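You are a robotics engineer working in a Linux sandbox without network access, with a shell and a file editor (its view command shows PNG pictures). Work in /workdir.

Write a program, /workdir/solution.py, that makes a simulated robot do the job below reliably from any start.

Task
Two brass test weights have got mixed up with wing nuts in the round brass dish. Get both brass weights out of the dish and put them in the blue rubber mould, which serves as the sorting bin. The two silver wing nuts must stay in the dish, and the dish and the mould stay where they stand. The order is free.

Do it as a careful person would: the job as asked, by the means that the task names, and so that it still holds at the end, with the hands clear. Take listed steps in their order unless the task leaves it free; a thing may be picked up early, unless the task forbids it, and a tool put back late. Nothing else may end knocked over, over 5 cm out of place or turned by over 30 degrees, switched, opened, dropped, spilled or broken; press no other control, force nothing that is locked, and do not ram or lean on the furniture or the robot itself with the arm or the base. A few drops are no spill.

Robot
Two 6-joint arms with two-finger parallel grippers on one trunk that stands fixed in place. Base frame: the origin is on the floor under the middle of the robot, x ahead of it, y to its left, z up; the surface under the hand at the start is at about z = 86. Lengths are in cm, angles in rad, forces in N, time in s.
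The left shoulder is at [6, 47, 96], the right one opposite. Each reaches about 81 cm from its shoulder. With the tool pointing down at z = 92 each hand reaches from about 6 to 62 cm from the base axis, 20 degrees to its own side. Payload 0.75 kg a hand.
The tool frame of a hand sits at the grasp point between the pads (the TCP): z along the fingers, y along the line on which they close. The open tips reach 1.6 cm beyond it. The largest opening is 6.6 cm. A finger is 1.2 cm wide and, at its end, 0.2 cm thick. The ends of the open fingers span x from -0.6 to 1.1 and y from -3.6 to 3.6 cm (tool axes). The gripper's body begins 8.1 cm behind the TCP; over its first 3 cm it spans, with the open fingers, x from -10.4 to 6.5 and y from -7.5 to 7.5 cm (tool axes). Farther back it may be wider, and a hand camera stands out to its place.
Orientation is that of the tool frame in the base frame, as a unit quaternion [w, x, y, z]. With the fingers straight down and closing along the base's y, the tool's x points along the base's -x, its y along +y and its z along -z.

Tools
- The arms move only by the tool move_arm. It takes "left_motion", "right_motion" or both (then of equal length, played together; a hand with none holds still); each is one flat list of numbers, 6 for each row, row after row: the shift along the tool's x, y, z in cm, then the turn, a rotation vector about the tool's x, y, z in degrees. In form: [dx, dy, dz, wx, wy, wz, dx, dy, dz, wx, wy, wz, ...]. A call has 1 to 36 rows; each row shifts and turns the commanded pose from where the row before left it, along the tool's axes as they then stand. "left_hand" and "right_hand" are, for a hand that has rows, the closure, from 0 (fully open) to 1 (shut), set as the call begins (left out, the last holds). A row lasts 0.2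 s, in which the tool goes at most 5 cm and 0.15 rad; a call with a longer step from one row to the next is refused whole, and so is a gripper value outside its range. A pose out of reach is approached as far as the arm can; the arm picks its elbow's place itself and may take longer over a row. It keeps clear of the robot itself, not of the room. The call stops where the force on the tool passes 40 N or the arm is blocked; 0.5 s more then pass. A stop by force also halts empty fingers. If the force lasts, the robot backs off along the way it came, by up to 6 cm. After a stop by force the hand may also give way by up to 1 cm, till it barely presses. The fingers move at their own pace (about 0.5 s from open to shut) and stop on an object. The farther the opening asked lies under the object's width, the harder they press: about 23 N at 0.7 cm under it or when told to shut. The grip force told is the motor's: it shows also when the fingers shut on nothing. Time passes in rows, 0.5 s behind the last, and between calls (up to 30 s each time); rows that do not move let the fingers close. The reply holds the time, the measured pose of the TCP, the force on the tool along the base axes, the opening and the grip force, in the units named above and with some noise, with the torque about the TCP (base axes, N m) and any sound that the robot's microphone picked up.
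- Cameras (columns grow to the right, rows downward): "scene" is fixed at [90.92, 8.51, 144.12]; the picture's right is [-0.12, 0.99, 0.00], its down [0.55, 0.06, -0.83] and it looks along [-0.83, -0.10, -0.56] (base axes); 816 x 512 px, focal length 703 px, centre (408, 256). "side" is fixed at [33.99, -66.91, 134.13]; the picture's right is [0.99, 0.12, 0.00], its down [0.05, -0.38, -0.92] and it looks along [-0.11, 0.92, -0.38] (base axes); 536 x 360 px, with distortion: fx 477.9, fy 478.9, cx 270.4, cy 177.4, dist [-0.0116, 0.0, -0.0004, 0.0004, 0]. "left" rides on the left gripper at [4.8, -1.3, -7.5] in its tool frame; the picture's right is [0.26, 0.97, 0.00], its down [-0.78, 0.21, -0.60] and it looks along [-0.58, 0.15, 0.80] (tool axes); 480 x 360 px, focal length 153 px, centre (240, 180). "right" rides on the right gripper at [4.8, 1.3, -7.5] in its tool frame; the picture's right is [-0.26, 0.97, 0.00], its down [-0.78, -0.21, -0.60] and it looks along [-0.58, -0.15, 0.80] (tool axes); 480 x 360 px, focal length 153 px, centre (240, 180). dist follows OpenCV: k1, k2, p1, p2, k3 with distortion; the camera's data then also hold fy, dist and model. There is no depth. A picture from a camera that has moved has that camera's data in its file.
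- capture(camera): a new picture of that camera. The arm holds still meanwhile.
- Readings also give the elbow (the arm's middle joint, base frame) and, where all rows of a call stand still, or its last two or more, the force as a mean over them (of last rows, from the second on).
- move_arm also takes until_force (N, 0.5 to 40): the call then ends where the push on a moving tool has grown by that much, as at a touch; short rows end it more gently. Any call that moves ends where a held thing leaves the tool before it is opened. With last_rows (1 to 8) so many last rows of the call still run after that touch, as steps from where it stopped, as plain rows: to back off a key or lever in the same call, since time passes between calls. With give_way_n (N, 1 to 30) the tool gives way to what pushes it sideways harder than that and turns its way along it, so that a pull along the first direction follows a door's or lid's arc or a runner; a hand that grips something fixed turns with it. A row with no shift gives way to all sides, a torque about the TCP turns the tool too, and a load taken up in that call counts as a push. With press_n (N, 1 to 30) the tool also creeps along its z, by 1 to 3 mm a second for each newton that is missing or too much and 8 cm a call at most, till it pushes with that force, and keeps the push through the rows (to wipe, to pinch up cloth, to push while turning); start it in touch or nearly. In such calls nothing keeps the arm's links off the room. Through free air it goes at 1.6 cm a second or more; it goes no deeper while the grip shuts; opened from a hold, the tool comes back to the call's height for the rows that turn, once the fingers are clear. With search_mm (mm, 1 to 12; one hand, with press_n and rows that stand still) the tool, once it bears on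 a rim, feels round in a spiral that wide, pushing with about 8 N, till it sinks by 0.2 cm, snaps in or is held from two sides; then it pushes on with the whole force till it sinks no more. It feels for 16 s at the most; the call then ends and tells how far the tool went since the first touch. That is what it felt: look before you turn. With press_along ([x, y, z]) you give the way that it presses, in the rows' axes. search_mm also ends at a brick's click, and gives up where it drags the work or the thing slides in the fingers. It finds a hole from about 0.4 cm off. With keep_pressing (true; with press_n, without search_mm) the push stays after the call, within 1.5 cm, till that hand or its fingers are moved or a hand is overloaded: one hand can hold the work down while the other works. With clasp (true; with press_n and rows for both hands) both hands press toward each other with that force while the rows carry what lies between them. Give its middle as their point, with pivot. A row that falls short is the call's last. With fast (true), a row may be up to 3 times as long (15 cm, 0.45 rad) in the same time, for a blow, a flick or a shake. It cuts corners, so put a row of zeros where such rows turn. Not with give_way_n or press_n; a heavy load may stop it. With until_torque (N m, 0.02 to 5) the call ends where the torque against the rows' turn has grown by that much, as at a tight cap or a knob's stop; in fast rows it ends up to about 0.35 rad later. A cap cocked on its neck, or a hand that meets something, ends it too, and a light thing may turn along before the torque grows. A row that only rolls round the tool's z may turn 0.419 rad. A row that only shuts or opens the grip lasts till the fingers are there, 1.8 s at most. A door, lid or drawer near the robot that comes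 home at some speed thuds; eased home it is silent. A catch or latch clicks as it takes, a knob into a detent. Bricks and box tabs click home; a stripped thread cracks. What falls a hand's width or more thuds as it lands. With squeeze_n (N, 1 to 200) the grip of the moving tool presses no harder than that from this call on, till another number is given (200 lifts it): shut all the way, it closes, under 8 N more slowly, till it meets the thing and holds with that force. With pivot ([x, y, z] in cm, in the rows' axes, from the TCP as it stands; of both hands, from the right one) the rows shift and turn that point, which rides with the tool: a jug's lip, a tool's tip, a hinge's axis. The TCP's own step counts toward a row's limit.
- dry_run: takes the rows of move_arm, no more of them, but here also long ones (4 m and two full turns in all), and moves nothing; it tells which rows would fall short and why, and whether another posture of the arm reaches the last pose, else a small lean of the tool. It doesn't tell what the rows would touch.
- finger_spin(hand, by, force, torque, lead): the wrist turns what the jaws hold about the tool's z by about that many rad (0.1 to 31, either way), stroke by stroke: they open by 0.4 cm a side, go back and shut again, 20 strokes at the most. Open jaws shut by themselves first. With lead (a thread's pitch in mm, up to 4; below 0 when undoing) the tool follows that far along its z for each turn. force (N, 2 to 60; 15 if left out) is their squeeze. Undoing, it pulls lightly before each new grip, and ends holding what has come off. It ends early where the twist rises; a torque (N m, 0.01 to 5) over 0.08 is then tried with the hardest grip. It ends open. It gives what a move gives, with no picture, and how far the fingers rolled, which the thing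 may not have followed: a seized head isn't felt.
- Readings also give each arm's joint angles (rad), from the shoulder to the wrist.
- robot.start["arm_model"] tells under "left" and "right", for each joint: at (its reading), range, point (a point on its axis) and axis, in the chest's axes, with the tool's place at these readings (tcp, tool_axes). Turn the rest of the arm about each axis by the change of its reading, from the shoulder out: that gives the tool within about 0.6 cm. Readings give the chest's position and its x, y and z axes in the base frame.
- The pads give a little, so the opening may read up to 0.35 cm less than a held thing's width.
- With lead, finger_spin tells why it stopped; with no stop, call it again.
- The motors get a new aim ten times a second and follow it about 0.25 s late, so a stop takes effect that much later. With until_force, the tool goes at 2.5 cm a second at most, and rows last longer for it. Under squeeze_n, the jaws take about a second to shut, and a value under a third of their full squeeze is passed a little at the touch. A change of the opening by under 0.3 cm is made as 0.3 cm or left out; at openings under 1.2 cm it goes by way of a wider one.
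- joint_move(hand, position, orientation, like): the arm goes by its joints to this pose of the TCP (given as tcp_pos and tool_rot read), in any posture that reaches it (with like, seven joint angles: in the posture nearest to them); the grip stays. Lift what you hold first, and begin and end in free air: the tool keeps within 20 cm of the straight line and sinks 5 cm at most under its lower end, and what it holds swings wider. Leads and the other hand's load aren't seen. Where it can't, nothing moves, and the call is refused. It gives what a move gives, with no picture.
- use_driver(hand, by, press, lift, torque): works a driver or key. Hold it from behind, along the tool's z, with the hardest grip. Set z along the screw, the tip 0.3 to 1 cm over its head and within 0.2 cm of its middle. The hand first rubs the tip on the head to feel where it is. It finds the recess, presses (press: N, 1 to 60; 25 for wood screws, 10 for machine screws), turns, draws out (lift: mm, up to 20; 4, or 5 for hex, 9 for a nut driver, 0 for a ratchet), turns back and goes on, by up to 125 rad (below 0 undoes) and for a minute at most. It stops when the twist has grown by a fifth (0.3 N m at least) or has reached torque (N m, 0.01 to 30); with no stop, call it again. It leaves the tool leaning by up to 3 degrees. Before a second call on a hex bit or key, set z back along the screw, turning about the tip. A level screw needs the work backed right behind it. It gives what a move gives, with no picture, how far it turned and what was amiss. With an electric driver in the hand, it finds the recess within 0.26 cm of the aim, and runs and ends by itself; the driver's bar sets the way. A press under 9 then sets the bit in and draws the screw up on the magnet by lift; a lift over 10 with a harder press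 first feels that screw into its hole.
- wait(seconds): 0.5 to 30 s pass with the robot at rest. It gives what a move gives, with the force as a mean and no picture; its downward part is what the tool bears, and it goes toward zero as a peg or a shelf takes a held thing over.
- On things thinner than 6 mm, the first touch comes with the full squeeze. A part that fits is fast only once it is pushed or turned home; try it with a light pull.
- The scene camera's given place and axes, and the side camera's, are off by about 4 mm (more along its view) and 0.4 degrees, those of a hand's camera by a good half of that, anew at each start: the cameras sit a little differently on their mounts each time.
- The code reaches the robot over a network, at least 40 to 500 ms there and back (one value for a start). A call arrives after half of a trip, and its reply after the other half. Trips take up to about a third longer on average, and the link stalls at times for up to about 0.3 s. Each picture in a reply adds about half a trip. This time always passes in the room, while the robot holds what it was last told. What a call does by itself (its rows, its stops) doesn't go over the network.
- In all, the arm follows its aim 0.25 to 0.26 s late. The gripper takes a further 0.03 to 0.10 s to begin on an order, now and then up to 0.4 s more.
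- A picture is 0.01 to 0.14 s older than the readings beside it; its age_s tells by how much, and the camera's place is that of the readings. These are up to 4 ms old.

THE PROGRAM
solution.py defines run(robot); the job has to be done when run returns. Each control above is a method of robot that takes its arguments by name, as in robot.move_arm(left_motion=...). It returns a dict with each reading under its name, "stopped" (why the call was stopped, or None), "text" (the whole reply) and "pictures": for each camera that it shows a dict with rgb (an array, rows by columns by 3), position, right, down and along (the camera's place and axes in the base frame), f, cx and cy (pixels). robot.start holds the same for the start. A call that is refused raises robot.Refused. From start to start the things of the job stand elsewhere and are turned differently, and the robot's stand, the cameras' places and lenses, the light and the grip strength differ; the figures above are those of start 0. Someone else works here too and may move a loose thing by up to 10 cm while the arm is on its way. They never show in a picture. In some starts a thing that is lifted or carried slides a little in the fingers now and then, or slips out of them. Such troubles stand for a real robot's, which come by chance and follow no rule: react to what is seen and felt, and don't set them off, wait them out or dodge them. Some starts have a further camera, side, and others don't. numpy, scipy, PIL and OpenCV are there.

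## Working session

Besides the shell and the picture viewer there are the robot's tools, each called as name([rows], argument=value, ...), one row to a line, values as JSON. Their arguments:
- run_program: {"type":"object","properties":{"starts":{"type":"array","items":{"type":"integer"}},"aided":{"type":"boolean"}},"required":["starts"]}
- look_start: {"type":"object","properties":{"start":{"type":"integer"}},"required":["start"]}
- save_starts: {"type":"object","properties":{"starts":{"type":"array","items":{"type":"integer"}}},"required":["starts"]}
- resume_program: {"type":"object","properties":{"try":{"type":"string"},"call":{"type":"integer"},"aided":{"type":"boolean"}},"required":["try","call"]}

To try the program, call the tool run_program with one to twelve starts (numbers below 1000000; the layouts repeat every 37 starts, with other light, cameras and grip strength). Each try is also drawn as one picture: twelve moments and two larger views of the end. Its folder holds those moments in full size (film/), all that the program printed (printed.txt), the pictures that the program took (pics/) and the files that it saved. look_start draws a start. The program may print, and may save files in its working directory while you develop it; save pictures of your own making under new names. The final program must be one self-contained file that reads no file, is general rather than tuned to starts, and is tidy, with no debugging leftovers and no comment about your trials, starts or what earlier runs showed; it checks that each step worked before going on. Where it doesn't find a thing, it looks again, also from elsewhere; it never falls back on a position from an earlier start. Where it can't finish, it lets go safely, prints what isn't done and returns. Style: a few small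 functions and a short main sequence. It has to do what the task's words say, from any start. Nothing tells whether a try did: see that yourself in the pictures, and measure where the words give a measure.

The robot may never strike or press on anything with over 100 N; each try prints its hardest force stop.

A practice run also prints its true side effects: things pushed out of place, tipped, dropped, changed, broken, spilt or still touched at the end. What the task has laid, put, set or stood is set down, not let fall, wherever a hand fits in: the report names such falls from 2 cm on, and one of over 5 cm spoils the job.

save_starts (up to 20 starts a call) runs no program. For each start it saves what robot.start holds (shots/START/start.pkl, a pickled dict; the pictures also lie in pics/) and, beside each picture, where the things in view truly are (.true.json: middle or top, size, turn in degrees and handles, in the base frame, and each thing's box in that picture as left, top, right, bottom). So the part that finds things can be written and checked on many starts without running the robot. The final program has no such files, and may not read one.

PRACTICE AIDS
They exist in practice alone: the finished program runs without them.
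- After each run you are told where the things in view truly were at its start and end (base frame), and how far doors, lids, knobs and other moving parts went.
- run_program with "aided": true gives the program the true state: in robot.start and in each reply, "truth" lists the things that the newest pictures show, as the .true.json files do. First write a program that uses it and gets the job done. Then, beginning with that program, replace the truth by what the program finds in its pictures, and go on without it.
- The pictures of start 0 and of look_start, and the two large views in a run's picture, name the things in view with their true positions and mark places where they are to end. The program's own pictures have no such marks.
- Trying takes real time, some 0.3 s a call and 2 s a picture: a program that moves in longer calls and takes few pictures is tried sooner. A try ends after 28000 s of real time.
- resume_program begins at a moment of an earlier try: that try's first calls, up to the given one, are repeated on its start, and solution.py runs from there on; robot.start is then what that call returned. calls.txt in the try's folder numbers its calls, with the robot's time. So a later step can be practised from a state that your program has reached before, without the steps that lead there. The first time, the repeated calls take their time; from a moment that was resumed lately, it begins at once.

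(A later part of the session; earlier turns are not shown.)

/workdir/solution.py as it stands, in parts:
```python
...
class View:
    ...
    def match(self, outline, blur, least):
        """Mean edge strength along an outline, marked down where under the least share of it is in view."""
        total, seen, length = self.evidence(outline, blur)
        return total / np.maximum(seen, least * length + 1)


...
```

View /workdir/runs/031_start213/film.png

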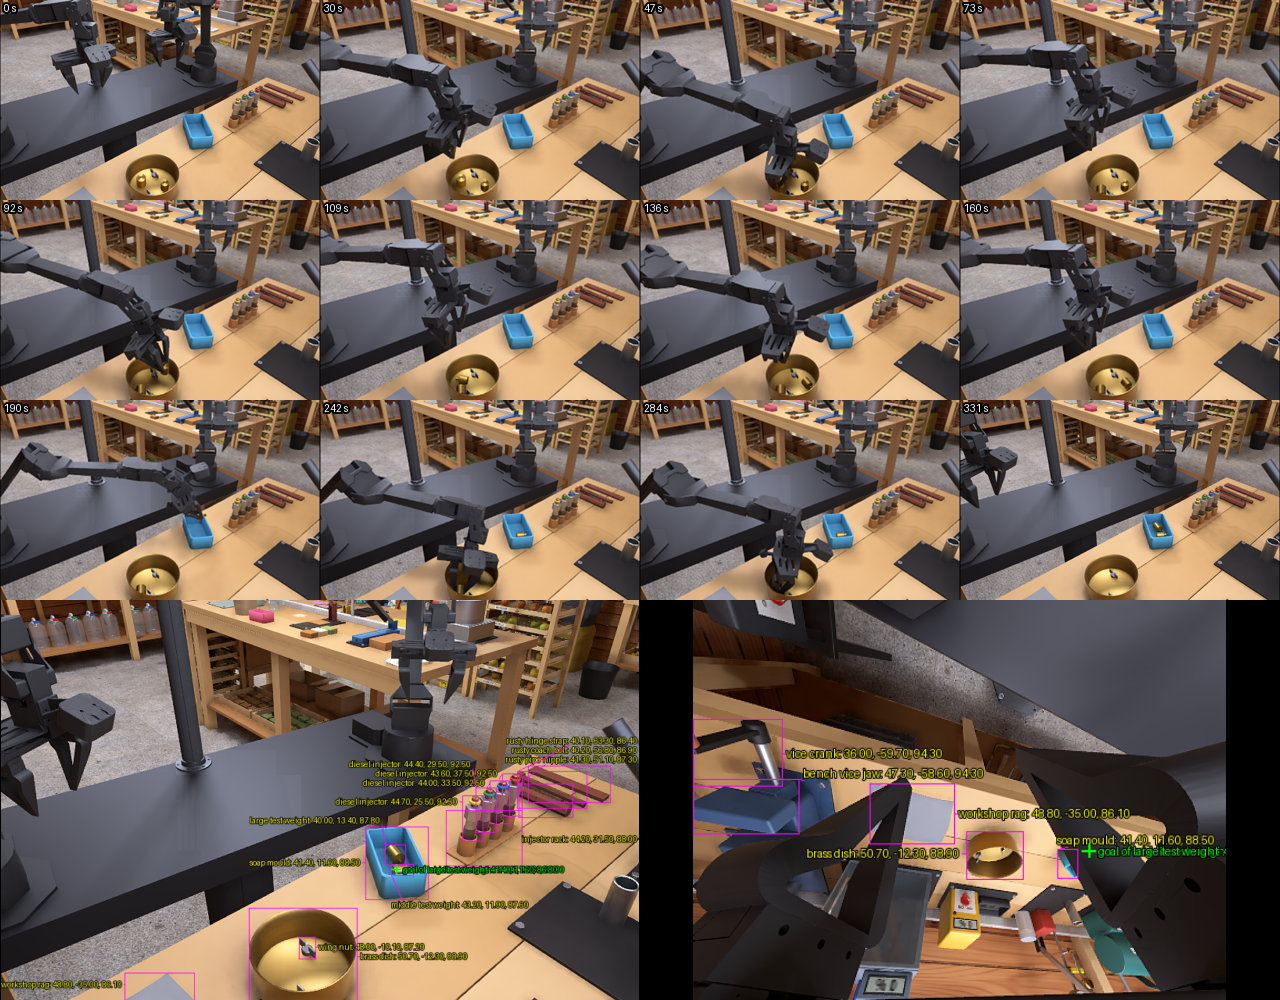

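```bash
cd /workdir; python3 dev/build.py /workdir/solution.py; grep -n "#" solution.py | cut -c1-150; tail -45 solution.py; python3 - <<'E'
import re
s=open('/workdir/solution.py').read()
print('triple blank', len(re.findall(r'\n\n\n\n',s)))
print([ (i+1,l) for i,l in enumerate(s.split('\n')) if re.match(r'(def|class) ',l) and s.split('\n')[i-1].strip() and not s.split('\n')[i-1].startswith('@')])
E
```

```text
/workdir/solution.py 1364 lines
long fn outline 28
18:SIZES = {"large": (1.28, 2.55, 3.65), "small": (1.1, 2.2, 3.2)}  # radius, height of the body, whole height
19:NECK, KNOB = 0.33, 0.46  # radii
25:EASY_STRETCH, FULL_STRETCH = 57.5, 59.5  # from the shoulder to the wrist
26:# How far each joint's command has to lead it against friction, turning down and up, and how far that may vary.
29:# Sections through a finger: tool z, least and greatest x, inner and outer face beyond the opening.
32:TIPS = np.array([0.4, 0.0, FINGERTIP])  # midway between the fingertips
35:SIDES = (0.0, 0.9, -0.9)  # from which a hand looks at a place
43:# ---------------------------------------------------------------- geometry
115:# ---------------------------------------------------------------- shapes
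213:    wing = np.array([(0.5, 0.55), (1.55, 0.8), (1.75, -0.1), (0.8, -0.35)])  # corners, along the axis and up
309:# ---------------------------------------------------------------- seeing
329:        self.field = np.dstack([field.real, field.imag]).astype(np.float32)  # edges, by their doubled angle
527:# ---------------------------------------------------------------- moving
742:# ---------------------------------------------------------------- planning
751:        self.dish_home = None  # where the dish stood before a finger first went into it
753:        self.clutter = self.tops.copy()  # the tops of what has been there all along
906:# A grasp: yaw from the arm's bearing, pitch, play of the opening, depth of the fingertips, place across them, roll.
908:KNOB_GRASP = GRASP[:3] + [(-1, -1)] + GRASP[4:]  # a depth below zero stands for the knob
909:# A set-down: yaw, pitch, play, height over the floor, x and y from the mould's middle.
911:# A pinch on a nut's wing: yaw, pitch, opening, roll, and by its sign which wing.
1042:# ---------------------------------------------------------------- the job
1049:        self.clue = None  # where a weight was last seen or held
        for weight in () if self.holder() else self.scene.unsorted():
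            del self.scene.weights[weight.name]

    def let_go(self, arm):
        """Stand a weight that can't be brought home on the bench, or else lower it where it is till it rests."""
        with suppress(Setback):
            self.put(arm, self.scene.handover_spot(self.arms))
        if arm.holding:
            pos, rot = arm.pose()
            drop = arm.holding.moved(pos, rot).hull()[:, 2].min() - self.scene.floor_at(pos)
            with suppress(Setback):
                arm.go(pos - drop * UP, rot, 0.5, 0.5)
            arm.grip(arm.width + 1.0)

    def clear_hands(self):
        with suppress(Setback):
            if self.holder():
                self.let_go(self.holder())
        for arm in self.arms:
            with suppress(Setback):
                arm.park()

    def report(self):
        left = self.scene.missing() + [weight.name for weight in self.scene.unsorted()]
        for name in SIZES:
            print(f"The {name} weight is {'not seen ' if name in left else ''}in the mould.")
        if self.scene.turned_nuts() or self.scene.nuts_in_view < len(NUTS):
            print("A wing nut is not seen lying in the dish as before.")
        if self.scene.dish_shifted():
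            print("The dish is not back where it stood.")


def run(robot):
    job = Job(robot)
    for _ in range(ATTEMPTS):
        try:
            job.survey()
            job.sort_weights()
            job.check_dish()
            break
        except Setback as setback:
            print(f"Looking again: {setback}.")
            job.back_off()
    job.clear_hands()
    job.report()
triple blank 0
[]
```

run_program(starts=[224,225,226,227,228,229,230,231,232,233,234,235])

```text
start 224: the program ran to its end; ended at 97 s after 69 calls; force stops 0; side effects: none; picture: runs/032_start224/film.png
truly, at the start (base frame, cm): middle test weight middle [57.1, -6.6, 88.0], turned 3.0 degrees; soap mould middle [43.8, 5.6, 88.5], turned 30.0 degrees; large test weight middle [52.3, -10.8, 88.2], turned 3.0 degrees; diesel injector middle [43.4, 28.8, 92.5], turned 3.0 degrees; wing nut middle [52.0, -6.3, 87.2], turned 3.0 degrees; diesel injector middle [43.0, 36.8, 92.5], turned 3.0 degrees; brass dish middle [54.7, -8.7, 88.9], turned 3.0 degrees; workshop rag middle [44.4, -31.9, 86.1], its own corners [[37.6, -41.6, 86.1], [52.3, -40.2, 86.1], [51.0, -22.6, 86.1], [36.3, -23.9, 86.2]], 100% lying open; injector rack middle [43.1, 34.8, 88.0], turned 3.0 degrees; wing nut middle [57.3, -11.1, 87.2], turned 3.0 degrees
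truly, at the end (base frame, cm): middle test weight middle [43.6, 7.0, 88.1], turned 55.0 degrees; soap mould middle [43.8, 5.6, 88.5], turned 30.0 degrees; large test weight middle [41.0, 4.0, 88.3], turned 9.0 degrees; diesel injector middle [43.0, 36.8, 92.5], turned 3.0 degrees; diesel injector middle [43.4, 28.8, 92.5], turned 3.0 degrees; vice crank middle [30.4, -55.9, 94.3], turned to 0.0 degrees (shut 0.0, open 360.0); injector rack middle [43.1, 34.8, 88.0], turned 3.0 degrees; workshop rag middle [44.4, -31.9, 86.1], its own corners [[37.6, -41.6, 86.1], [52.3, -40.2, 86.1], [51.0, -22.6, 86.1], [36.3, -23.9, 86.2]], 100% lying open; bench vice jaw middle [41.8, -55.4, 94.3], slid to 0.0 (shut 0.0, open 5.6); rusty pipe nipple middle [41.2, 54.5, 87.3], turned 93.0 degrees; rusty coach bolt middle [40.3, 60.2, 86.9], turned 93.0 degrees; blow booth door middle [65.5, -33.4, 97.7], turned to 0.0 degrees (shut 0.0, open 105.0); rusty hinge strap middle [40.6, 66.7, 86.4], turned 93.0 degrees; wing nut middle [52.0, -6.3, 87.2], turned 3.0 degrees; brass dish middle [54.7, -8.7, 88.9], turned 3.0 degrees
truly, parts that move: vice crank turns from 0 (shut) to 360 (open) degrees: 0 at the start, 0 to 0 on the way, 0 at the end; bench vice jaw slides from 0 (shut) to 56 (open) mm: 0 at the start, 0 to 0 on the way, 0 at the end; blow booth door turns from 0 (shut) to 105 (open) degrees: 0 at the start, 0 to 0 on the way, 0 at the end; battery charger switch turns from 0 (shut) to 70 (open) degrees: -0 at the start, -0 to -0 on the way, -0 at the end; blow booth air valve turns from 0 (shut) to 90 (open) degrees: 0 at the start, 0 to 0 on the way, 0 at the end; injector tester pump lever turns from 0 (shut) to 40 (open) degrees: -0 at the start, -0 to -0 on the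 way, -0 at the end; pressure pipe union turns from 0 (shut) to 85 (open) degrees: 85 at the start, 85 to 85 on the way, 85 at the end
The large weight is in the mould.
The small weight is in the mould.

start 225: the program ran to its end; ended at 126 s after 76 calls; force stops 0; side effects: none; picture: runs/032_start225/film.png
truly, at the start (base frame, cm): middle test weight middle [50.8, -12.6, 88.0], turned 7.0 degrees; soap mould middle [32.4, 8.5, 88.5], turned -70.0 degrees; large test weight middle [46.3, -17.2, 88.2], turned 7.0 degrees; diesel injector middle [40.5, 22.4, 92.5], turned 7.0 degrees; diesel injector middle [40.0, 26.4, 92.5], turned 7.0 degrees; diesel injector middle [39.6, 30.4, 92.5], turned 7.0 degrees; wing nut middle [45.8, -12.7, 87.2], turned 7.0 degrees; brass dish middle [48.6, -14.9, 88.9], turned 7.0 degrees; injector rack middle [39.8, 28.4, 88.0], turned 7.0 degrees; diesel injector middle [39.1, 34.3, 92.5], turned 7.0 degrees; wing nut middle [51.3, -17.1, 87.2], turned 7.0 degrees; workshop rag middle [45.6, -38.0, 86.1], its own corners [[39.5, -48.2, 86.1], [54.0, -45.9, 86.1], [51.5, -28.4, 86.1], [36.9, -30.7, 86.2]], 100% lying open; injector tester pump lever middle [66.8, 23.4, 109.9], turned to -0.0 degrees (shut 0.0, open 40.0); blow booth door middle [66.7, -38.2, 97.7], turned to 0.0 degrees (shut 0.0, open 105.0)
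truly, at the end (base frame, cm): middle test weight middle [34.4, 7.8, 88.1], turned -17.0 degrees; soap mould middle [32.4, 8.5, 88.5], turned -70.0 degrees; large test weight middle [33.3, 4.7, 88.3], turned 63.0 degrees; diesel injector middle [39.1, 34.3, 92.5], turned 7.0 degrees; diesel injector middle [39.6, 30.4, 92.5], turned 7.0 degrees; diesel injector middle [40.0, 26.4, 92.5], turned 7.0 degrees; diesel injector middle [40.5, 22.4, 92.5], turned 7.0 degrees; injector rack middle [39.8, 28.4, 88.0], turned 7.0 degrees; rusty pipe nipple middle [36.6, 47.9, 87.3], turned 97.0 degrees; rusty coach bolt middle [35.3, 53.5, 86.9], turned 97.0 degrees; workshop rag middle [45.6, -38.0, 86.1], its own corners [[39.5, -48.2, 86.1], [54.0, -45.9, 86.1], [51.5, -28.4, 86.1], [36.9, -30.7, 86.2]], 100% lying open; vice crank middle [33.2, -63.0, 94.3], turned to 0.0 degrees (shut 0.0, open 360.0); rusty hinge strap middle [35.2, 60.1, 86.4], turned 97.0 degrees; wing nut middle [45.8, -12.7, 87.2], turned 7.0 degrees; brass dish middle [48.6, -14.9, 88.9], turned 7.0 degrees; bench vice jaw middle [44.5, -61.7, 94.3], slid to 0.0 (shut 0.0, open 5.6)
truly, parts that move: injector tester pump lever turns from 0 (shut) to 40 (open) degrees: -0 at the start, -0 to -0 on the way, -0 at the end; blow booth door turns from 0 (shut) to 105 (open) degrees: 0 at the start, 0 to 0 on the way, 0 at the end; wire wheel switch turns from 0 (shut) to 70 (open) degrees: 0 at the start, 0 to 0 on the way, 0 at the end; vice crank turns from 0 (shut) to 360 (open) degrees: 0 at the start, 0 to 0 on the way, 0 at the end; bench vice jaw slides from 0 (shut) to 56 (open) mm: 0 at the start, 0 to 0 on the way, 0 at the end; battery charger switch turns from 0 (shut) to 70 (open) degrees: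 -0 at the start, -0 to -0 on the way, -0 at the end
The large weight is in the mould.
The small weight is in the mould.

start 226: the program ran to its end; ended at 207 s after 114 calls; force stops 1, the hardest at 40 N; side effects: none; picture: runs/032_start226/film.png
truly, at the start (base frame, cm): middle test weight middle [54.6, -3.1, 88.0], turned 3.0 degrees; soap mould middle [47.6, 14.4, 88.5], turned 16.0 degrees; large test weight middle [49.8, -7.3, 88.2], turned 3.0 degrees; vice crank middle [32.6, -52.1, 94.3], turned to 0.0 degrees (shut 0.0, open 360.0); mounting block middle [46.6, -75.5, 87.5], turned 17.0 degrees; bench vice jaw middle [44.0, -51.6, 94.3], slid to 0.0 (shut 0.0, open 5.6); diesel generator fuel cock middle [25.9, -74.8, 82.0], turned to -0.0 degrees (shut 0.0, open 90.0); diesel injector middle [45.8, 32.6, 92.5], turned 3.0 degrees; diesel generator tank lid middle [12.1, -86.5, 94.7], turned to -0.0 degrees (shut 0.0, open 100.0); mounting block middle [54.6, -75.1, 87.5], turned 9.0 degrees; diesel injector middle [45.4, 40.6, 92.5], turned 3.0 degrees; injector rack middle [45.5, 38.6, 88.0], turned 3.0 degrees; wing nut middle [49.6, -2.8, 87.2], turned 3.0 degrees; brass dish middle [52.2, -5.2, 88.9], turned 3.0 degrees; brass union middle [63.2, -88.8, 90.2], turned 3.0 degrees; wing nut middle [54.8, -7.6, 87.2], turned 3.0 degrees
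truly, at the end (base frame, cm): middle test weight middle [46.3, 13.3, 88.1], turned -14.0 degrees; soap mould middle [47.6, 14.4, 88.5], turned 16.0 degrees; large test weight middle [50.7, 14.4, 88.3], turned 39.0 degrees; vice crank middle [32.6, -52.1, 94.3], turned to 0.0 degrees (shut 0.0, open 360.0); diesel injector middle [45.8, 32.6, 92.5], turned 3.0 degrees; bench vice jaw middle [44.0, -51.6, 94.3], slid to 0.0 (shut 0.0, open 5.6); injector rack middle [45.5, 38.6, 88.0], turned 3.0 degrees; workshop rag middle [46.7, -28.1, 86.1], its own corners [[39.9, -37.7, 86.1], [54.6, -36.5, 86.1], [53.2, -18.9, 86.1], [38.6, -20.1, 86.2]], 100% lying open; brass dish middle [52.2, -5.2, 88.9], turned 3.0 degrees; wing nut middle [49.6, -2.8, 87.2], turned 3.0 degrees; blow booth door middle [67.7, -29.7, 97.7], turned to 0.0 degrees (shut 0.0, open 105.0); wing nut middle [54.8, -7.6, 87.2], turned 3.0 degrees
truly, parts that move: vice crank turns from 0 (shut) to 360 (open) degrees: 0 at the start, 0 to 0 on the way, 0 at the end; bench vice jaw slides from 0 (shut) to 56 (open) mm: 0 at the start, 0 to 0 on the way, 0 at the end; diesel generator fuel cock turns from 0 (shut) to 90 (open) degrees: -0 at the start, -0 to -0 on the way, -0 at the end; diesel generator tank lid turns from 0 (shut) to 100 (open) degrees: -0 at the start, -0 to -0 on the way, -0 at the end; pillar drill countersink turns from 0 (shut) to 360 (open) degrees: 0 at the start, 0 to 0 on the way, 0 at the end; blow booth door turns from 0 (shut) to 105 (open) degrees: 0 at the start, 0 to 0 on the way, 0 at the end; battery charger switch turns from 0 (shut) to 70 (open) degrees: -0 at the start, -0 to -0 on the way, -0 at the end; blow booth air valve turns from 0 (shut) to 90 (open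) degrees: 0 at the start, 0 to 0 on the way, 0 at the end
The large weight is in the mould.
The small weight is in the mould.

start 227: the program ran to its end; ended at 161 s after 74 calls; force stops 0; side effects: none; picture: runs/032_start227/film.png
truly, at the start (base frame, cm): middle test weight middle [46.9, -7.1, 88.0], turned -6.0 degrees; soap mould middle [54.1, 3.6, 88.5], turned 163.0 degrees; large test weight middle [41.6, -10.6, 88.2], turned -6.0 degrees; brass dish middle [44.2, -8.8, 88.9], turned -6.0 degrees; wing nut middle [42.0, -6.1, 87.2], turned -6.0 degrees; wing nut middle [46.5, -11.6, 87.2], turned -6.0 degrees; diesel injector middle [48.5, 22.8, 92.5], turned -6.0 degrees; diesel injector middle [48.9, 26.8, 92.5], turned -6.0 degrees; workshop rag middle [40.6, -37.4, 86.1], its own corners [[32.4, -45.9, 86.1], [47.1, -46.8, 86.1], [48.4, -29.2, 86.1], [33.6, -28.3, 86.2]], 100% lying open; diesel injector middle [49.3, 30.8, 92.5], turned -6.0 degrees; injector rack middle [49.1, 28.8, 88.0], turned -6.0 degrees; diesel injector middle [49.7, 34.7, 92.5], turned -6.0 degrees; blow booth door middle [61.1, -42.0, 97.7], turned to 0.0 degrees (shut 0.0, open 105.0); battery charger switch middle [69.4, -17.5, 90.5], turned to -0.0 degrees (shut 0.0, open 70.0); vice crank middle [23.2, -59.1, 94.3], turned to 0.0 degrees (shut 0.0, open 360.0)
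truly, at the end (base frame, cm): middle test weight middle [56.5, 4.7, 87.6], turned 82.0 degrees; soap mould middle [54.2, 3.6, 88.5], turned 163.0 degrees; large test weight middle [52.2, 3.9, 88.3], turned -98.0 degrees; workshop rag middle [40.6, -37.4, 86.1], its own corners [[32.4, -45.9, 86.1], [47.1, -46.8, 86.1], [48.4, -29.2, 86.1], [33.6, -28.3, 86.2]], 100% lying open; vice crank middle [23.2, -59.1, 94.3], turned to 0.0 degrees (shut 0.0, open 360.0); diesel injector middle [49.3, 30.8, 92.5], turned -6.0 degrees; diesel injector middle [48.9, 26.8, 92.5], turned -6.0 degrees; diesel injector middle [49.7, 34.7, 92.5], turned -6.0 degrees; diesel injector middle [48.5, 22.8, 92.5], turned -6.0 degrees; bench vice jaw middle [34.5, -60.2, 94.3], slid to 0.0 (shut 0.0, open 5.6); injector rack middle [49.1, 28.8, 88.0], turned -6.0 degrees; rusty pipe nipple middle [50.1, 48.6, 87.3], turned 84.0 degrees; wing nut middle [46.5, -11.6, 87.2], turned -6.0 degrees; brass dish middle [44.2, -8.8, 88.9], turned -6.0 degrees; wing nut middle [42.0, -6.1, 87.2], turned -6.0 degrees; blow booth door middle [61.1, -42.0, 97.7], turned to 0.0 degrees (shut 0.0, open 105.0)
truly, parts that move: blow booth door turns from 0 (shut) to 105 (open) degrees: 0 at the start, 0 to 0 on the way, 0 at the end; battery charger switch turns from 0 (shut) to 70 (open) degrees: -0 at the start, -0 to -0 on the way, -0 at the end; vice crank turns from 0 (shut) to 360 (open) degrees: 0 at the start, 0 to 0 on the way, 0 at the end; bench vice jaw slides from 0 (shut) to 56 (open) mm: 0 at the start, 0 to 0 on the way, 0 at the end; injector tester pump lever turns from 0 (shut) to 40 (open) degrees: -0 at the start, -0 to -0 on the way, -0 at the end; pressure pipe union turns from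 0 (shut) to 85 (open) degrees: 85 at the start, 85 to 85 on the way, 85 at the end; gauge valve turns from 0 (shut) to 90 (open) degrees: 0 at the start, 0 to 0 on the way, 0 at the end
Looking again: the weight slipped out.
The large weight is in the mould.
The small weight is in the mould.

start 228: the program ran to its end; ended at 146 s after 91 calls; force stops 0; side effects: none; picture: runs/032_start228/film.png
truly, at the start (base frame, cm): middle test weight middle [48.9, -13.0, 88.0], turned -4.0 degrees; soap mould middle [49.3, -0.2, 88.5], turned 0.0 degrees; large test weight middle [43.7, -16.7, 88.2], turned -4.0 degrees; wing nut middle [44.0, -12.2, 87.2], turned -4.0 degrees; brass dish middle [46.3, -14.8, 88.9], turned -4.0 degrees; wing nut middle [48.6, -17.5, 87.2], turned -4.0 degrees; diesel injector middle [53.4, 22.7, 92.5], turned -4.0 degrees; diesel injector middle [53.7, 26.7, 92.5], turned -4.0 degrees; workshop rag middle [47.2, -37.6, 86.1], its own corners [[39.3, -46.4, 86.1], [54.1, -46.9, 86.1], [54.8, -29.2, 86.1], [40.1, -28.8, 86.2]], 100% lying open; diesel injector middle [54.0, 30.7, 92.5], turned -4.0 degrees; injector rack middle [53.9, 28.7, 88.0], turned -4.0 degrees; diesel injector middle [54.3, 34.7, 92.5], turned -4.0 degrees
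truly, at the end (base frame, cm): middle test weight middle [50.6, 1.3, 88.1], turned 39.0 degrees; soap mould middle [49.3, -0.2, 88.5], turned 0.0 degrees; large test weight middle [46.0, -0.2, 88.3], turned 12.0 degrees; vice crank middle [30.5, -59.8, 94.3], turned to 0.0 degrees (shut 0.0, open 360.0); workshop rag middle [47.2, -37.6, 86.1], its own corners [[39.3, -46.4, 86.1], [54.1, -46.9, 86.1], [54.8, -29.2, 86.1], [40.1, -28.8, 86.2]], 100% lying open; diesel injector middle [54.0, 30.7, 92.5], turned -4.0 degrees; diesel injector middle [54.3, 34.7, 92.5], turned -4.0 degrees; diesel injector middle [53.7, 26.7, 92.5], turned -4.0 degrees; brass dish middle [46.3, -14.8, 88.9], turned -4.0 degrees; diesel injector middle [53.4, 22.7, 92.5], turned -4.0 degrees; wing nut middle [44.0, -12.2, 87.2], turned -4.0 degrees; wing nut middle [48.6, -17.5, 87.2], turned -4.0 degrees; bench vice jaw middle [41.8, -60.6, 94.3], slid to 0.0 (shut 0.0, open 5.6); injector rack middle [53.9, 28.7, 88.0], turned -4.0 degrees; rusty pipe nipple middle [54.3, 48.5, 87.3], turned 86.0 degrees; rusty coach bolt middle [54.2, 54.3, 86.9], turned 86.0 degrees
truly, parts that move: vice crank turns from 0 (shut) to 360 (open) degrees: 0 at the start, 0 to 0 on the way, 0 at the end; bench vice jaw slides from 0 (shut) to 56 (open) mm: 0 at the start, 0 to 0 on the way, 0 at the end; blow booth door turns from 0 (shut) to 105 (open) degrees: 0 at the start, 0 to 0 on the way, 0 at the end; battery charger switch turns from 0 (shut) to 70 (open) degrees: -0 at the start, -0 to -0 on the way, -0 at the end; injector tester pump lever turns from 0 (shut) to 40 (open) degrees: -0 at the start, -0 to -0 on the way, -0 at the end; pressure pipe union turns from 0 (shut) to 85 (open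) degrees: 85 at the start, 85 to 85 on the way, 85 at the end
Looking again: the weight slipped out.
The large weight is in the mould.
The small weight is in the mould.

start 229: the program ran to its end; ended at 430 s after 205 calls; force stops 0; side effects: none; picture: runs/032_start229/film.png
truly, at the start (base frame, cm): middle test weight middle [66.1, -18.6, 88.0], turned -2.0 degrees; soap mould middle [62.3, -0.3, 88.5], turned -169.0 degrees; large test weight middle [61.0, -22.3, 88.2], turned -2.0 degrees; diesel injector middle [49.1, 18.2, 92.5], turned -2.0 degrees; diesel injector middle [49.3, 22.2, 92.5], turned -2.0 degrees; workshop rag middle [44.7, -42.3, 86.1], its own corners [[37.1, -51.3, 86.1], [51.8, -51.4, 86.1], [52.0, -33.7, 86.1], [37.3, -33.7, 86.2]], 100% lying open; diesel injector middle [49.4, 26.2, 92.5], turned -2.0 degrees; injector rack middle [49.3, 24.2, 88.0], turned -2.0 degrees; diesel injector middle [49.6, 30.2, 92.5], turned -2.0 degrees; wing nut middle [61.1, -17.8, 87.2], turned -2.0 degrees; brass dish middle [63.5, -20.5, 88.9], turned -2.0 degrees; blow booth door middle [65.5, -45.7, 97.7], turned to 0.0 degrees (shut 0.0, open 105.0); vice crank middle [28.6, -65.0, 94.3], turned to 0.0 degrees (shut 0.0, open 360.0); wing nut middle [65.9, -23.1, 87.2], turned -2.0 degrees; bench vice jaw middle [39.9, -65.5, 94.3], slid to 0.0 (shut 0.0, open 5.6)
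truly, at the end (base frame, cm): middle test weight middle [61.6, 1.6, 88.0], turned 55.0 degrees; soap mould middle [62.7, 0.1, 88.5], turned -169.0 degrees; large test weight middle [60.1, -0.4, 88.3], turned -3.0 degrees; diesel injector middle [49.6, 30.2, 92.5], turned -2.0 degrees; diesel injector middle [49.4, 26.2, 92.5], turned -2.0 degrees; diesel injector middle [49.3, 22.2, 92.5], turned -2.0 degrees; workshop rag middle [44.7, -42.3, 86.1], its own corners [[37.1, -51.3, 86.1], [51.8, -51.4, 86.1], [52.0, -33.7, 86.1], [37.3, -33.7, 86.2]], 100% lying open; diesel injector middle [49.1, 18.2, 92.5], turned -2.0 degrees; injector rack middle [49.3, 24.2, 88.0], turned -2.0 degrees; rusty pipe nipple middle [49.2, 44.0, 87.3], turned 88.0 degrees; vice crank middle [28.6, -65.0, 94.3], turned to 0.0 degrees (shut 0.0, open 360.0); rusty coach bolt middle [48.9, 49.7, 86.9], turned 88.0 degrees; bench vice jaw middle [39.9, -65.5, 94.3], slid to 0.0 (shut 0.0, open 5.6); rusty hinge strap middle [49.7, 56.2, 86.4], turned 88.0 degrees; blow booth door middle [65.5, -45.7, 97.7], turned to 0.0 degrees (shut 0.0, open 105.0)
truly, parts that move: blow booth door turns from 0 (shut) to 105 (open) degrees: 0 at the start, 0 to 0 on the way, 0 at the end; vice crank turns from 0 (shut) to 360 (open) degrees: 0 at the start, 0 to 0 on the way, 0 at the end; bench vice jaw slides from 0 (shut) to 56 (open) mm: 0 at the start, 0 to 0 on the way, 0 at the end; battery charger switch turns from 0 (shut) to 70 (open) degrees: -0 at the start, -0 to -0 on the way, -0 at the end; injector tester pump lever turns from 0 (shut) to 40 (open) degrees: -0 at the start, -0 to -0 on the way, -0 at the end; pressure pipe union turns from 0 (shut) to 85 (open) degrees: 85 at the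 start, 85 to 85 on the way, 85 at the end; gauge valve turns from 0 (shut) to 90 (open) degrees: 0 at the start, 0 to 0 on the way, 0 at the end
Looking again: the weight slipped out.
Looking again: the small weight is no longer where it was.
Looking again: the weight slipped out.
Looking again: the grip missed the weight.
Looking again: the grip missed the weight.
The large weight is in the mould.
The small weight is in the mould.

start 230: the program ran to its end; ended at 105 s after 65 calls; force stops 0; side effects: none; picture: runs/032_start230/film.png
truly, at the start (base frame, cm): middle test weight middle [38.1, -10.0, 88.0], turned 6.0 degrees; soap mould middle [31.2, 9.9, 88.5], turned 64.0 degrees; large test weight middle [33.6, -14.5, 88.2], turned 6.0 degrees; diesel injector middle [37.6, 26.1, 92.5], turned 6.0 degrees; brass dish middle [35.9, -12.2, 88.9], turned 6.0 degrees; diesel injector middle [37.2, 30.1, 92.5], turned 6.0 degrees; wing nut middle [38.6, -14.5, 87.2], turned 6.0 degrees; wing nut middle [33.1, -10.0, 87.2], turned 6.0 degrees; diesel injector middle [36.8, 34.1, 92.5], turned 6.0 degrees; injector rack middle [37.0, 32.1, 88.0], turned 6.0 degrees; workshop rag middle [42.1, -34.4, 86.1], its own corners [[35.8, -44.4, 86.1], [50.4, -42.3, 86.1], [48.1, -24.8, 86.1], [33.5, -26.9, 86.2]], 100% lying open; diesel injector middle [36.4, 38.1, 92.5], turned 6.0 degrees; blow booth door middle [63.1, -34.7, 97.7], turned to 0.0 degrees (shut 0.0, open 105.0); injector tester pump lever middle [63.9, 26.9, 109.9], turned to -0.0 degrees (shut 0.0, open 40.0); vice crank middle [29.4, -59.1, 94.3], turned to 0.0 degrees (shut 0.0, open 360.0); bench vice jaw middle [40.7, -58.0, 94.3], slid to 0.0 (shut 0.0, open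 5.6)
truly, at the end (base frame, cm): middle test weight middle [31.0, 9.9, 88.1], turned 51.0 degrees; soap mould middle [31.2, 9.9, 88.5], turned 64.0 degrees; large test weight middle [29.4, 6.5, 88.3], turned 23.0 degrees; diesel injector middle [36.8, 34.1, 92.5], turned 6.0 degrees; diesel injector middle [36.4, 38.1, 92.5], turned 6.0 degrees; diesel injector middle [37.2, 30.1, 92.5], turned 6.0 degrees; diesel injector middle [37.6, 26.1, 92.5], turned 6.0 degrees; injector rack middle [37.0, 32.1, 88.0], turned 6.0 degrees; workshop rag middle [42.1, -34.4, 86.1], its own corners [[35.8, -44.4, 86.1], [50.4, -42.3, 86.1], [48.1, -24.8, 86.1], [33.5, -26.9, 86.2]], 100% lying open; vice crank middle [29.4, -59.1, 94.3], turned to 0.0 degrees (shut 0.0, open 360.0); rusty pipe nipple middle [34.0, 51.7, 87.3], turned 96.0 degrees; brass dish middle [35.9, -12.2, 88.9], turned 6.0 degrees; wing nut middle [38.6, -14.5, 87.2], turned 6.0 degrees; bench vice jaw middle [40.7, -58.0, 94.3], slid to 0.0 (shut 0.0, open 5.6); wing nut middle [33.1, -10.0, 87.2], turned 6.0 degrees; rusty coach bolt middle [32.8, 57.3, 86.9], turned 96.0 degrees
truly, parts that move: blow booth door turns from 0 (shut) to 105 (open) degrees: 0 at the start, 0 to 0 on the way, 0 at the end; injector tester pump lever turns from 0 (shut) to 40 (open) degrees: -0 at the start, -0 to -0 on the way, -0 at the end; vice crank turns from 0 (shut) to 360 (open) degrees: 0 at the start, 0 to 0 on the way, 0 at the end; bench vice jaw slides from 0 (shut) to 56 (open) mm: 0 at the start, 0 to 0 on the way, 0 at the end; battery charger switch turns from 0 (shut) to 70 (open) degrees: -0 at the start, -0 to -0 on the way, -0 at the end; wire wheel switch turns from 0 (shut) to 70 (open) degrees: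 0 at the start, 0 to 0 on the way, 0 at the end
The large weight is in the mould.
The small weight is in the mould.

start 231: the program ran to its end; ended at 97 s after 70 calls; force stops 0; side effects: none; picture: runs/032_start231/film.png
truly, at the start (base frame, cm): middle test weight middle [43.4, -13.0, 88.0], turned -6.0 degrees; soap mould middle [54.1, -1.1, 88.5], turned -96.0 degrees; large test weight middle [38.0, -16.5, 88.2], turned -6.0 degrees; workshop rag middle [40.5, -37.5, 86.1], its own corners [[32.4, -46.0, 86.1], [47.1, -47.0, 86.1], [48.4, -29.3, 86.1], [33.7, -28.4, 86.2]], 100% lying open; wing nut middle [42.9, -17.5, 87.2], turned -6.0 degrees; brass dish middle [40.7, -14.7, 88.9], turned -6.0 degrees; wing nut middle [38.5, -12.0, 87.2], turned -6.0 degrees; diesel injector middle [48.6, 22.6, 92.5], turned -6.0 degrees; blow booth door middle [61.1, -42.2, 97.7], turned to 0.0 degrees (shut 0.0, open 105.0); diesel injector middle [49.1, 26.6, 92.5], turned -6.0 degrees; bench vice jaw middle [34.4, -60.3, 94.3], slid to 0.0 (shut 0.0, open 5.6); diesel injector middle [49.5, 30.6, 92.5], turned -6.0 degrees; vice crank middle [23.1, -59.1, 94.3], turned to 0.0 degrees (shut 0.0, open 360.0); injector rack middle [49.3, 28.6, 88.0], turned -6.0 degrees; diesel injector middle [49.9, 34.6, 92.5], turned -6.0 degrees; battery charger switch middle [69.5, -17.7, 90.5], turned to -0.0 degrees (shut 0.0, open 70.0)
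truly, at the end (base frame, cm): middle test weight middle [56.2, -0.7, 88.1], turned -7.0 degrees; soap mould middle [54.3, -1.1, 88.5], turned -96.0 degrees; large test weight middle [54.0, -4.0, 88.3], turned 3.0 degrees; workshop rag middle [40.5, -37.5, 86.1], its own corners [[32.4, -46.0, 86.1], [47.1, -47.0, 86.1], [48.4, -29.3, 86.1], [33.7, -28.4, 86.2]], 100% lying open; vice crank middle [23.1, -59.1, 94.3], turned to 0.0 degrees (shut 0.0, open 360.0); diesel injector middle [49.5, 30.6, 92.5], turned -6.0 degrees; diesel injector middle [49.1, 26.6, 92.5], turned -6.0 degrees; diesel injector middle [49.9, 34.6, 92.5], turned -6.0 degrees; diesel injector middle [48.6, 22.6, 92.5], turned -6.0 degrees; brass dish middle [40.7, -14.7, 88.9], turned -6.0 degrees; wing nut middle [42.9, -17.5, 87.2], turned -6.0 degrees; bench vice jaw middle [34.4, -60.3, 94.3], slid to 0.0 (shut 0.0, open 5.6); wing nut middle [38.5, -12.0, 87.2], turned -6.0 degrees; injector rack middle [49.3, 28.6, 88.0], turned -6.0 degrees; rusty pipe nipple middle [50.3, 48.4, 87.3], turned 84.0 degrees; blow booth door middle [61.1, -42.2, 97.7], turned to 0.0 degrees (shut 0.0, open 105.0)
truly, parts that move: blow booth door turns from 0 (shut) to 105 (open) degrees: 0 at the start, 0 to 0 on the way, 0 at the end; bench vice jaw slides from 0 (shut) to 56 (open) mm: 0 at the start, 0 to 0 on the way, 0 at the end; vice crank turns from 0 (shut) to 360 (open) degrees: 0 at the start, 0 to 0 on the way, 0 at the end; battery charger switch turns from 0 (shut) to 70 (open) degrees: -0 at the start, -0 to -0 on the way, -0 at the end; injector tester pump lever turns from 0 (shut) to 40 (open) degrees: -0 at the start, -0 to -0 on the way, -0 at the end; pressure pipe union turns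 from 0 (shut) to 85 (open) degrees: 85 at the start, 85 to 85 on the way, 85 at the end; gauge valve turns from 0 (shut) to 90 (open) degrees: 0 at the start, 0 to 0 on the way, 0 at the end
The large weight is in the mould.
The small weight is in the mould.

start 232: the program ran to its end; ended at 126 s after 74 calls; force stops 0; side effects: none; picture: runs/032_start232/film.png
truly, at the start (base frame, cm): middle test weight middle [64.2, -5.1, 88.0], turned 5.0 degrees; soap mould middle [53.9, 6.6, 88.5], turned 172.0 degrees; large test weight middle [59.6, -9.6, 88.2], turned 5.0 degrees; diesel injector middle [42.2, 29.0, 92.5], turned 5.0 degrees; diesel injector middle [41.8, 33.0, 92.5], turned 5.0 degrees; diesel injector middle [41.4, 37.0, 92.5], turned 5.0 degrees; injector rack middle [41.6, 35.0, 88.0], turned 5.0 degrees; diesel injector middle [41.1, 40.9, 92.5], turned 5.0 degrees; workshop rag middle [46.0, -31.6, 86.1], its own corners [[39.7, -41.6, 86.1], [54.3, -39.6, 86.1], [52.1, -22.0, 86.1], [37.5, -24.0, 86.2]], 100% lying open; wing nut middle [59.2, -5.1, 87.2], turned 5.0 degrees; brass dish middle [61.9, -7.3, 88.9], turned 5.0 degrees
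truly, at the end (base frame, cm): middle test weight middle [55.5, 7.7, 88.1], turned 43.0 degrees; soap mould middle [53.9, 6.6, 88.5], turned 172.0 degrees; large test weight middle [51.7, 7.6, 88.3], turned 24.0 degrees; diesel injector middle [41.8, 33.0, 92.5], turned 5.0 degrees; diesel injector middle [41.4, 37.0, 92.5], turned 5.0 degrees; diesel injector middle [42.2, 29.0, 92.5], turned 5.0 degrees; diesel injector middle [41.1, 40.9, 92.5], turned 5.0 degrees; injector rack middle [41.6, 35.0, 88.0], turned 5.0 degrees; vice crank middle [33.1, -56.2, 94.3], turned to 0.0 degrees (shut 0.0, open 360.0); workshop rag middle [46.0, -31.6, 86.1], its own corners [[39.7, -41.6, 86.1], [54.3, -39.6, 86.1], [52.1, -22.0, 86.1], [37.5, -24.0, 86.2]], 100% lying open; bench vice jaw middle [44.4, -55.2, 94.3], slid to 0.0 (shut 0.0, open 5.6); rusty pipe nipple middle [38.8, 54.6, 87.3], turned 95.0 degrees; rusty coach bolt middle [37.7, 60.2, 86.9], turned 95.0 degrees; rusty hinge strap middle [37.7, 66.7, 86.4], turned 95.0 degrees; blow booth door middle [67.1, -32.1, 97.7], turned to 0.0 degrees (shut 0.0, open 105.0)
truly, parts that move: vice crank turns from 0 (shut) to 360 (open) degrees: 0 at the start, 0 to 0 on the way, 0 at the end; bench vice jaw slides from 0 (shut) to 56 (open) mm: 0 at the start, 0 to 0 on the way, 0 at the end; blow booth door turns from 0 (shut) to 105 (open) degrees: 0 at the start, 0 to 0 on the way, 0 at the end; battery charger switch turns from 0 (shut) to 70 (open) degrees: -0 at the start, -0 to -0 on the way, -0 at the end; injector tester pump lever turns from 0 (shut) to 40 (open) degrees: -0 at the start, -0 to -0 on the way, -0 at the end; pressure pipe union turns from 0 (shut) to 85 (open) degrees: 85 at the start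, 85 to 85 on the way, 85 at the end; gauge valve turns from 0 (shut) to 90 (open) degrees: 0 at the start, 0 to 0 on the way, 0 at the end
The large weight is in the mould.
The small weight is in the mould.

start 233: the program ran to its end; ended at 386 s after 204 calls; force stops 0; side effects: wing nuts was pushed out of place; picture: runs/032_start233/film.png
truly, at the start (base frame, cm): middle test weight middle [42.2, -15.9, 88.0], turned -1.0 degrees; soap mould middle [50.6, 3.9, 88.5], turned 96.0 degrees; large test weight middle [37.2, -19.8, 88.2], turned -1.0 degrees; brass dish middle [39.7, -17.8, 88.9], turned -1.0 degrees; wing nut middle [42.2, -20.4, 87.2], turned -1.0 degrees; wing nut middle [37.2, -15.3, 87.2], turned -1.0 degrees; diesel injector middle [46.8, 20.1, 92.5], turned -1.0 degrees; workshop rag middle [44.2, -40.5, 86.1], its own corners [[36.8, -49.8, 86.1], [51.6, -49.4, 86.1], [51.3, -31.7, 86.1], [36.5, -32.1, 86.2]], 100% lying open; diesel injector middle [46.9, 24.1, 92.5], turned -1.0 degrees; diesel injector middle [46.9, 28.1, 92.5], turned -1.0 degrees; injector rack middle [46.9, 26.1, 88.0], turned -1.0 degrees; diesel injector middle [47.0, 32.1, 92.5], turned -1.0 degrees; vice crank middle [28.7, -63.7, 94.3], turned to 0.0 degrees (shut 0.0, open 360.0); blow booth door middle [65.1, -43.3, 97.7], turned to 0.0 degrees (shut 0.0, open 105.0); bench vice jaw middle [40.1, -63.8, 94.3], slid to 0.0 (shut 0.0, open 5.6)
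truly, at the end (base frame, cm): middle test weight middle [47.6, 6.0, 87.6], turned -84.0 degrees; soap mould middle [49.6, 4.1, 88.5], turned 103.0 degrees; large test weight middle [50.0, 1.7, 88.3], turned 14.0 degrees; diesel injector middle [47.0, 32.1, 92.5], turned -1.0 degrees; diesel injector middle [46.9, 28.1, 92.5], turned -1.0 degrees; diesel injector middle [46.9, 24.1, 92.5], turned -1.0 degrees; brass dish middle [39.4, -17.6, 88.9], turned 0.0 degrees; wing nut middle [36.1, -15.1, 87.2], turned 176.0 degrees; wing nut middle [42.1, -20.2, 87.2], turned 0.0 degrees; diesel injector middle [46.8, 20.1, 92.5], turned -1.0 degrees; workshop rag middle [44.2, -40.5, 86.1], its own corners [[36.8, -49.8, 86.1], [51.6, -49.4, 86.1], [51.3, -31.7, 86.1], [36.5, -32.1, 86.2]], 100% lying open; injector rack middle [46.9, 26.1, 88.0], turned -1.0 degrees; rusty pipe nipple middle [46.2, 45.9, 87.3], turned 89.0 degrees; vice crank middle [28.7, -63.7, 94.3], turned to 0.0 degrees (shut 0.0, open 360.0); rusty coach bolt middle [45.7, 51.6, 86.9], turned 89.0 degrees; bench vice jaw middle [40.1, -63.8, 94.3], slid to 0.0 (shut 0.0, open 5.6)
truly, parts that move: vice crank turns from 0 (shut) to 360 (open) degrees: 0 at the start, 0 to 0 on the way, 0 at the end; blow booth door turns from 0 (shut) to 105 (open) degrees: 0 at the start, 0 to 0 on the way, 0 at the end; bench vice jaw slides from 0 (shut) to 56 (open) mm: 0 at the start, 0 to 0 on the way, 0 at the end; battery charger switch turns from 0 (shut) to 70 (open) degrees: -0 at the start, -0 to -0 on the way, -0 at the end; injector tester pump lever turns from 0 (shut) to 40 (open) degrees: -0 at the start, -0 to -0 on the way, -0 at the end; pressure pipe union turns from 0 (shut) to 85 (open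) degrees: 85 at the start, 85 to 85 on the way, 85 at the end; gauge valve turns from 0 (shut) to 90 (open) degrees: 0 at the start, 0 to 0 on the way, 0 at the end
Looking again: the weight slipped out.
Looking again: the small weight is no longer where it was.
Looking again: the weight slipped out.
The large weight is in the mould.
The small weight is in the mould.

start 234: the program ran to its end; ended at 171 s after 99 calls; force stops 1, the hardest at 40 N; side effects: none; picture: runs/032_start234/film.png
truly, at the start (base frame, cm): middle test weight middle [56.5, -5.5, 88.0], turned 7.0 degrees; soap mould middle [57.7, 5.4, 88.5], turned -166.0 degrees; large test weight middle [52.0, -10.0, 88.2], turned 7.0 degrees; diesel injector middle [41.2, 29.0, 92.5], turned 7.0 degrees; diesel injector middle [40.8, 32.9, 92.5], turned 7.0 degrees; diesel injector middle [40.3, 36.9, 92.5], turned 7.0 degrees; wing nut middle [51.5, -5.6, 87.2], turned 7.0 degrees; injector rack middle [40.5, 34.9, 88.0], turned 7.0 degrees; brass dish middle [54.3, -7.8, 88.9], turned 7.0 degrees; workshop rag middle [46.6, -31.5, 86.1], its own corners [[40.5, -41.6, 86.1], [55.1, -39.3, 86.1], [52.5, -21.8, 86.1], [37.9, -24.1, 86.2]], 100% lying open; diesel injector middle [39.8, 40.9, 92.5], turned 7.0 degrees; wing nut middle [57.1, -9.9, 87.2], turned 7.0 degrees
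truly, at the end (base frame, cm): middle test weight middle [59.5, 4.4, 87.6], turned 53.0 degrees; soap mould middle [57.7, 5.4, 88.5], turned -166.0 degrees; large test weight middle [55.6, 4.9, 88.3], turned 5.0 degrees; diesel injector middle [40.8, 32.9, 92.5], turned 7.0 degrees; diesel injector middle [40.3, 36.9, 92.5], turned 7.0 degrees; diesel injector middle [41.2, 29.0, 92.5], turned 7.0 degrees; diesel injector middle [39.8, 40.9, 92.5], turned 7.0 degrees; injector rack middle [40.5, 34.9, 88.0], turned 7.0 degrees; vice crank middle [34.4, -56.4, 94.3], turned to 0.0 degrees (shut 0.0, open 360.0); workshop rag middle [46.6, -31.5, 86.1], its own corners [[40.5, -41.6, 86.1], [55.1, -39.3, 86.1], [52.5, -21.8, 86.1], [37.9, -24.1, 86.2]], 100% lying open; rusty pipe nipple middle [37.2, 54.5, 87.3], turned 97.0 degrees; bench vice jaw middle [45.7, -55.1, 94.3], slid to 0.0 (shut 0.0, open 5.6); rusty coach bolt middle [36.0, 60.1, 86.9], turned 97.0 degrees; rusty hinge strap middle [35.8, 66.6, 86.4], turned 97.0 degrees; injector tester pump lever middle [67.5, 30.1, 109.9], turned to -0.0 degrees (shut 0.0, open 40.0); wing nut middle [51.5, -5.6, 87.2], turned 7.0 degrees
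truly, parts that move: injector tester pump lever turns from 0 (shut) to 40 (open) degrees: -0 at the start, -0 to -0 on the way, -0 at the end; vice crank turns from 0 (shut) to 360 (open) degrees: 0 at the start, 0 to 0 on the way, 0 at the end; bench vice jaw slides from 0 (shut) to 56 (open) mm: 0 at the start, 0 to 0 on the way, 0 at the end; battery charger switch turns from 0 (shut) to 70 (open) degrees: -0 at the start, -0 to -0 on the way, -0 at the end; blow booth door turns from 0 (shut) to 105 (open) degrees: 0 at the start, 0 to 0 on the way, 0 at the end; pressure pipe union turns from 0 (shut) to 85 (open) degrees: 85 at the start, 85 to 85 on the way, 85 at the end; gauge valve turns from 0 (shut) to 90 (open) degrees: 0 at the start, 0 to 0 on the way, 0 at the end
Looking again: the weight slipped out.
The large weight is in the mould.
The small weight is in the mould.

start 235: the program ran to its end; ended at 108 s after 72 calls; force stops 0; side effects: none; picture: runs/032_start235/film.png
truly, at the start (base frame, cm): middle test weight middle [62.5, -15.7, 88.0], turned -6.0 degrees; soap mould middle [47.4, 0.6, 88.5], turned 61.0 degrees; large test weight middle [57.1, -19.2, 88.2], turned -6.0 degrees; workshop rag middle [42.7, -38.6, 86.1], its own corners [[34.6, -47.2, 86.1], [49.3, -48.0, 86.1], [50.5, -30.3, 86.1], [35.8, -29.5, 86.2]], 100% lying open; diesel injector middle [50.3, 21.6, 92.5], turned -6.0 degrees; diesel injector middle [50.7, 25.6, 92.5], turned -6.0 degrees; wing nut middle [57.6, -14.7, 87.2], turned -6.0 degrees; brass dish middle [59.8, -17.5, 88.9], turned -6.0 degrees; wing nut middle [62.0, -20.2, 87.2], turned -6.0 degrees; diesel injector middle [51.1, 29.6, 92.5], turned -6.0 degrees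; blow booth door middle [63.3, -43.1, 97.7], turned to 0.0 degrees (shut 0.0, open 105.0); injector rack middle [50.9, 27.6, 88.0], turned -6.0 degrees; diesel injector middle [51.5, 33.6, 92.5], turned -6.0 degrees; vice crank middle [25.4, -60.3, 94.3], turned to 0.0 degrees (shut 0.0, open 360.0); bench vice jaw middle [36.7, -61.4, 94.3], slid to 0.0 (shut 0.0, open 5.6); battery charger switch middle [71.5, -18.6, 90.5], turned to -0.0 degrees (shut 0.0, open 70.0)
truly, at the end (base frame, cm): middle test weight middle [48.5, -0.1, 88.1], turned -25.0 degrees; soap mould middle [47.4, 0.6, 88.5], turned 61.0 degrees; large test weight middle [45.3, -2.7, 88.3], turned 18.0 degrees; workshop rag middle [42.7, -38.6, 86.1], its own corners [[34.6, -47.2, 86.1], [49.3, -48.0, 86.1], [50.5, -30.3, 86.1], [35.8, -29.5, 86.2]], 100% lying open; vice crank middle [25.4, -60.3, 94.3], turned to 0.0 degrees (shut 0.0, open 360.0); diesel injector middle [51.1, 29.6, 92.5], turned -6.0 degrees; diesel injector middle [51.5, 33.6, 92.5], turned -6.0 degrees; diesel injector middle [50.7, 25.6, 92.5], turned -6.0 degrees; diesel injector middle [50.3, 21.6, 92.5], turned -6.0 degrees; injector rack middle [50.9, 27.6, 88.0], turned -6.0 degrees; bench vice jaw middle [36.7, -61.4, 94.3], slid to 0.0 (shut 0.0, open 5.6); rusty pipe nipple middle [51.8, 47.4, 87.3], turned 84.0 degrees; rusty coach bolt middle [51.8, 53.2, 86.9], turned 85.0 degrees; blow booth door middle [63.3, -43.1, 97.7], turned to 0.0 degrees (shut 0.0, open 105.0); wing nut middle [57.6, -14.7, 87.2], turned -6.0 degrees; brass dish middle [59.8, -17.5, 88.9], turned -6.0 degrees
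truly, parts that move: blow booth door turns from 0 (shut) to 105 (open) degrees: 0 at the start, 0 to 0 on the way, 0 at the end; vice crank turns from 0 (shut) to 360 (open) degrees: 0 at the start, 0 to 0 on the way, 0 at the end; bench vice jaw slides from 0 (shut) to 56 (open) mm: 0 at the start, 0 to 0 on the way, 0 at the end; battery charger switch turns from 0 (shut) to 70 (open) degrees: -0 at the start, -0 to -0 on the way, -0 at the end; blow booth air valve turns from 0 (shut) to 90 (open) degrees: 0 at the start, 0 to 0 on the way, 0 at the end; injector tester pump lever turns from 0 (shut) to 40 (open) degrees: -0 at the start, -0 to -0 on the way, -0 at the end
The large weight is in the mould.
The small weight is in the mould.
```

```bash
cd /workdir; cp solution.py dev/final_v1.py; ls runs/032_start233/pics | grep png | tr '\n' ' ' | cut -c1-1800; echo; grep -n "left the tool" runs/032_start233/calls.txt | cut -c1-200; head -c 600 runs/032_start233/calls.txt; cat runs/032_start233/pics/$(ls runs/032_start233/pics | grep right.json | head -2 | tail -1) | head -c 600
```

```text
000_left.png 000_right.png 000_scene.png 000_side.png 004_scene.png 005_side.png 008_right.png 013_right.png 015_right.png 018_right.png 020_right.png 028_right.png 030_right.png 035_right.png 037_right.png 044_right.png 051_right.png 053_right.png 056_right.png 058_right.png 065_scene.png 066_side.png 071_right.png 078_right.png 081_scene.png 082_side.png 087_right.png 094_right.png 096_right.png 098_right.png 100_right.png 106_scene.png 107_side.png 111_right.png 117_right.png 119_right.png 122_right.png 124_right.png 129_right.png 132_right.png 134_right.png 138_right.png 144_right.png 151_left.png 153_left.png 155_left.png 158_left.png 166_left.png 168_left.png 173_left.png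 176_left.png 184_left.png 189_right.png 195_right.png 197_right.png 199_right.png 201_right.png 210_right.png 216_right.png 218_right.png 220_right.png 222_right.png 231_right.png 235_right.png 

1 3.1 s move_arm
2 5.3 s move_arm
3 5.6 s capture
4 6.1 s capture
5 9.2 s move_arm
6 10.6 s move_arm
7 10.8 s capture
8 28.4 s move_arm
9 29.8 s move_arm
10 30.1 s capture
11 33.0 s move_arm
12 33.3 s capture
13 34.9 s move_arm
14 35.2 s capture
15 36.7 s move_arm
16 36.9 s capture
17 38.7 s move_arm
18 41.1 s move_arm
19 42.8 s move_arm
20 45.9 s move_arm
21 47.7 s move_arm
22 48.0 s capture
23 50.3 s move_arm
24 50.6 s capture
25 52.7 s move_arm
26 53.7 s move_arm
27 54.7 s move_arm
28 55.0 s capture
29 56.5 s move_arm
30 56.7 s capture
31 59.0 s move_arm
32 61.4 s move_arm
33 63.6 s move_ar{"position": [31.22, -23.33, 105.76], "right": [-0.4477, 0.8935, 0.0363], "down": [0.6429, 0.2935, 0.7076], "along": [0.6215, 0.3401, -0.7058], "f": 152.9, "cx": 240.0, "cy": 180.0, "age_s": 0.09}
```

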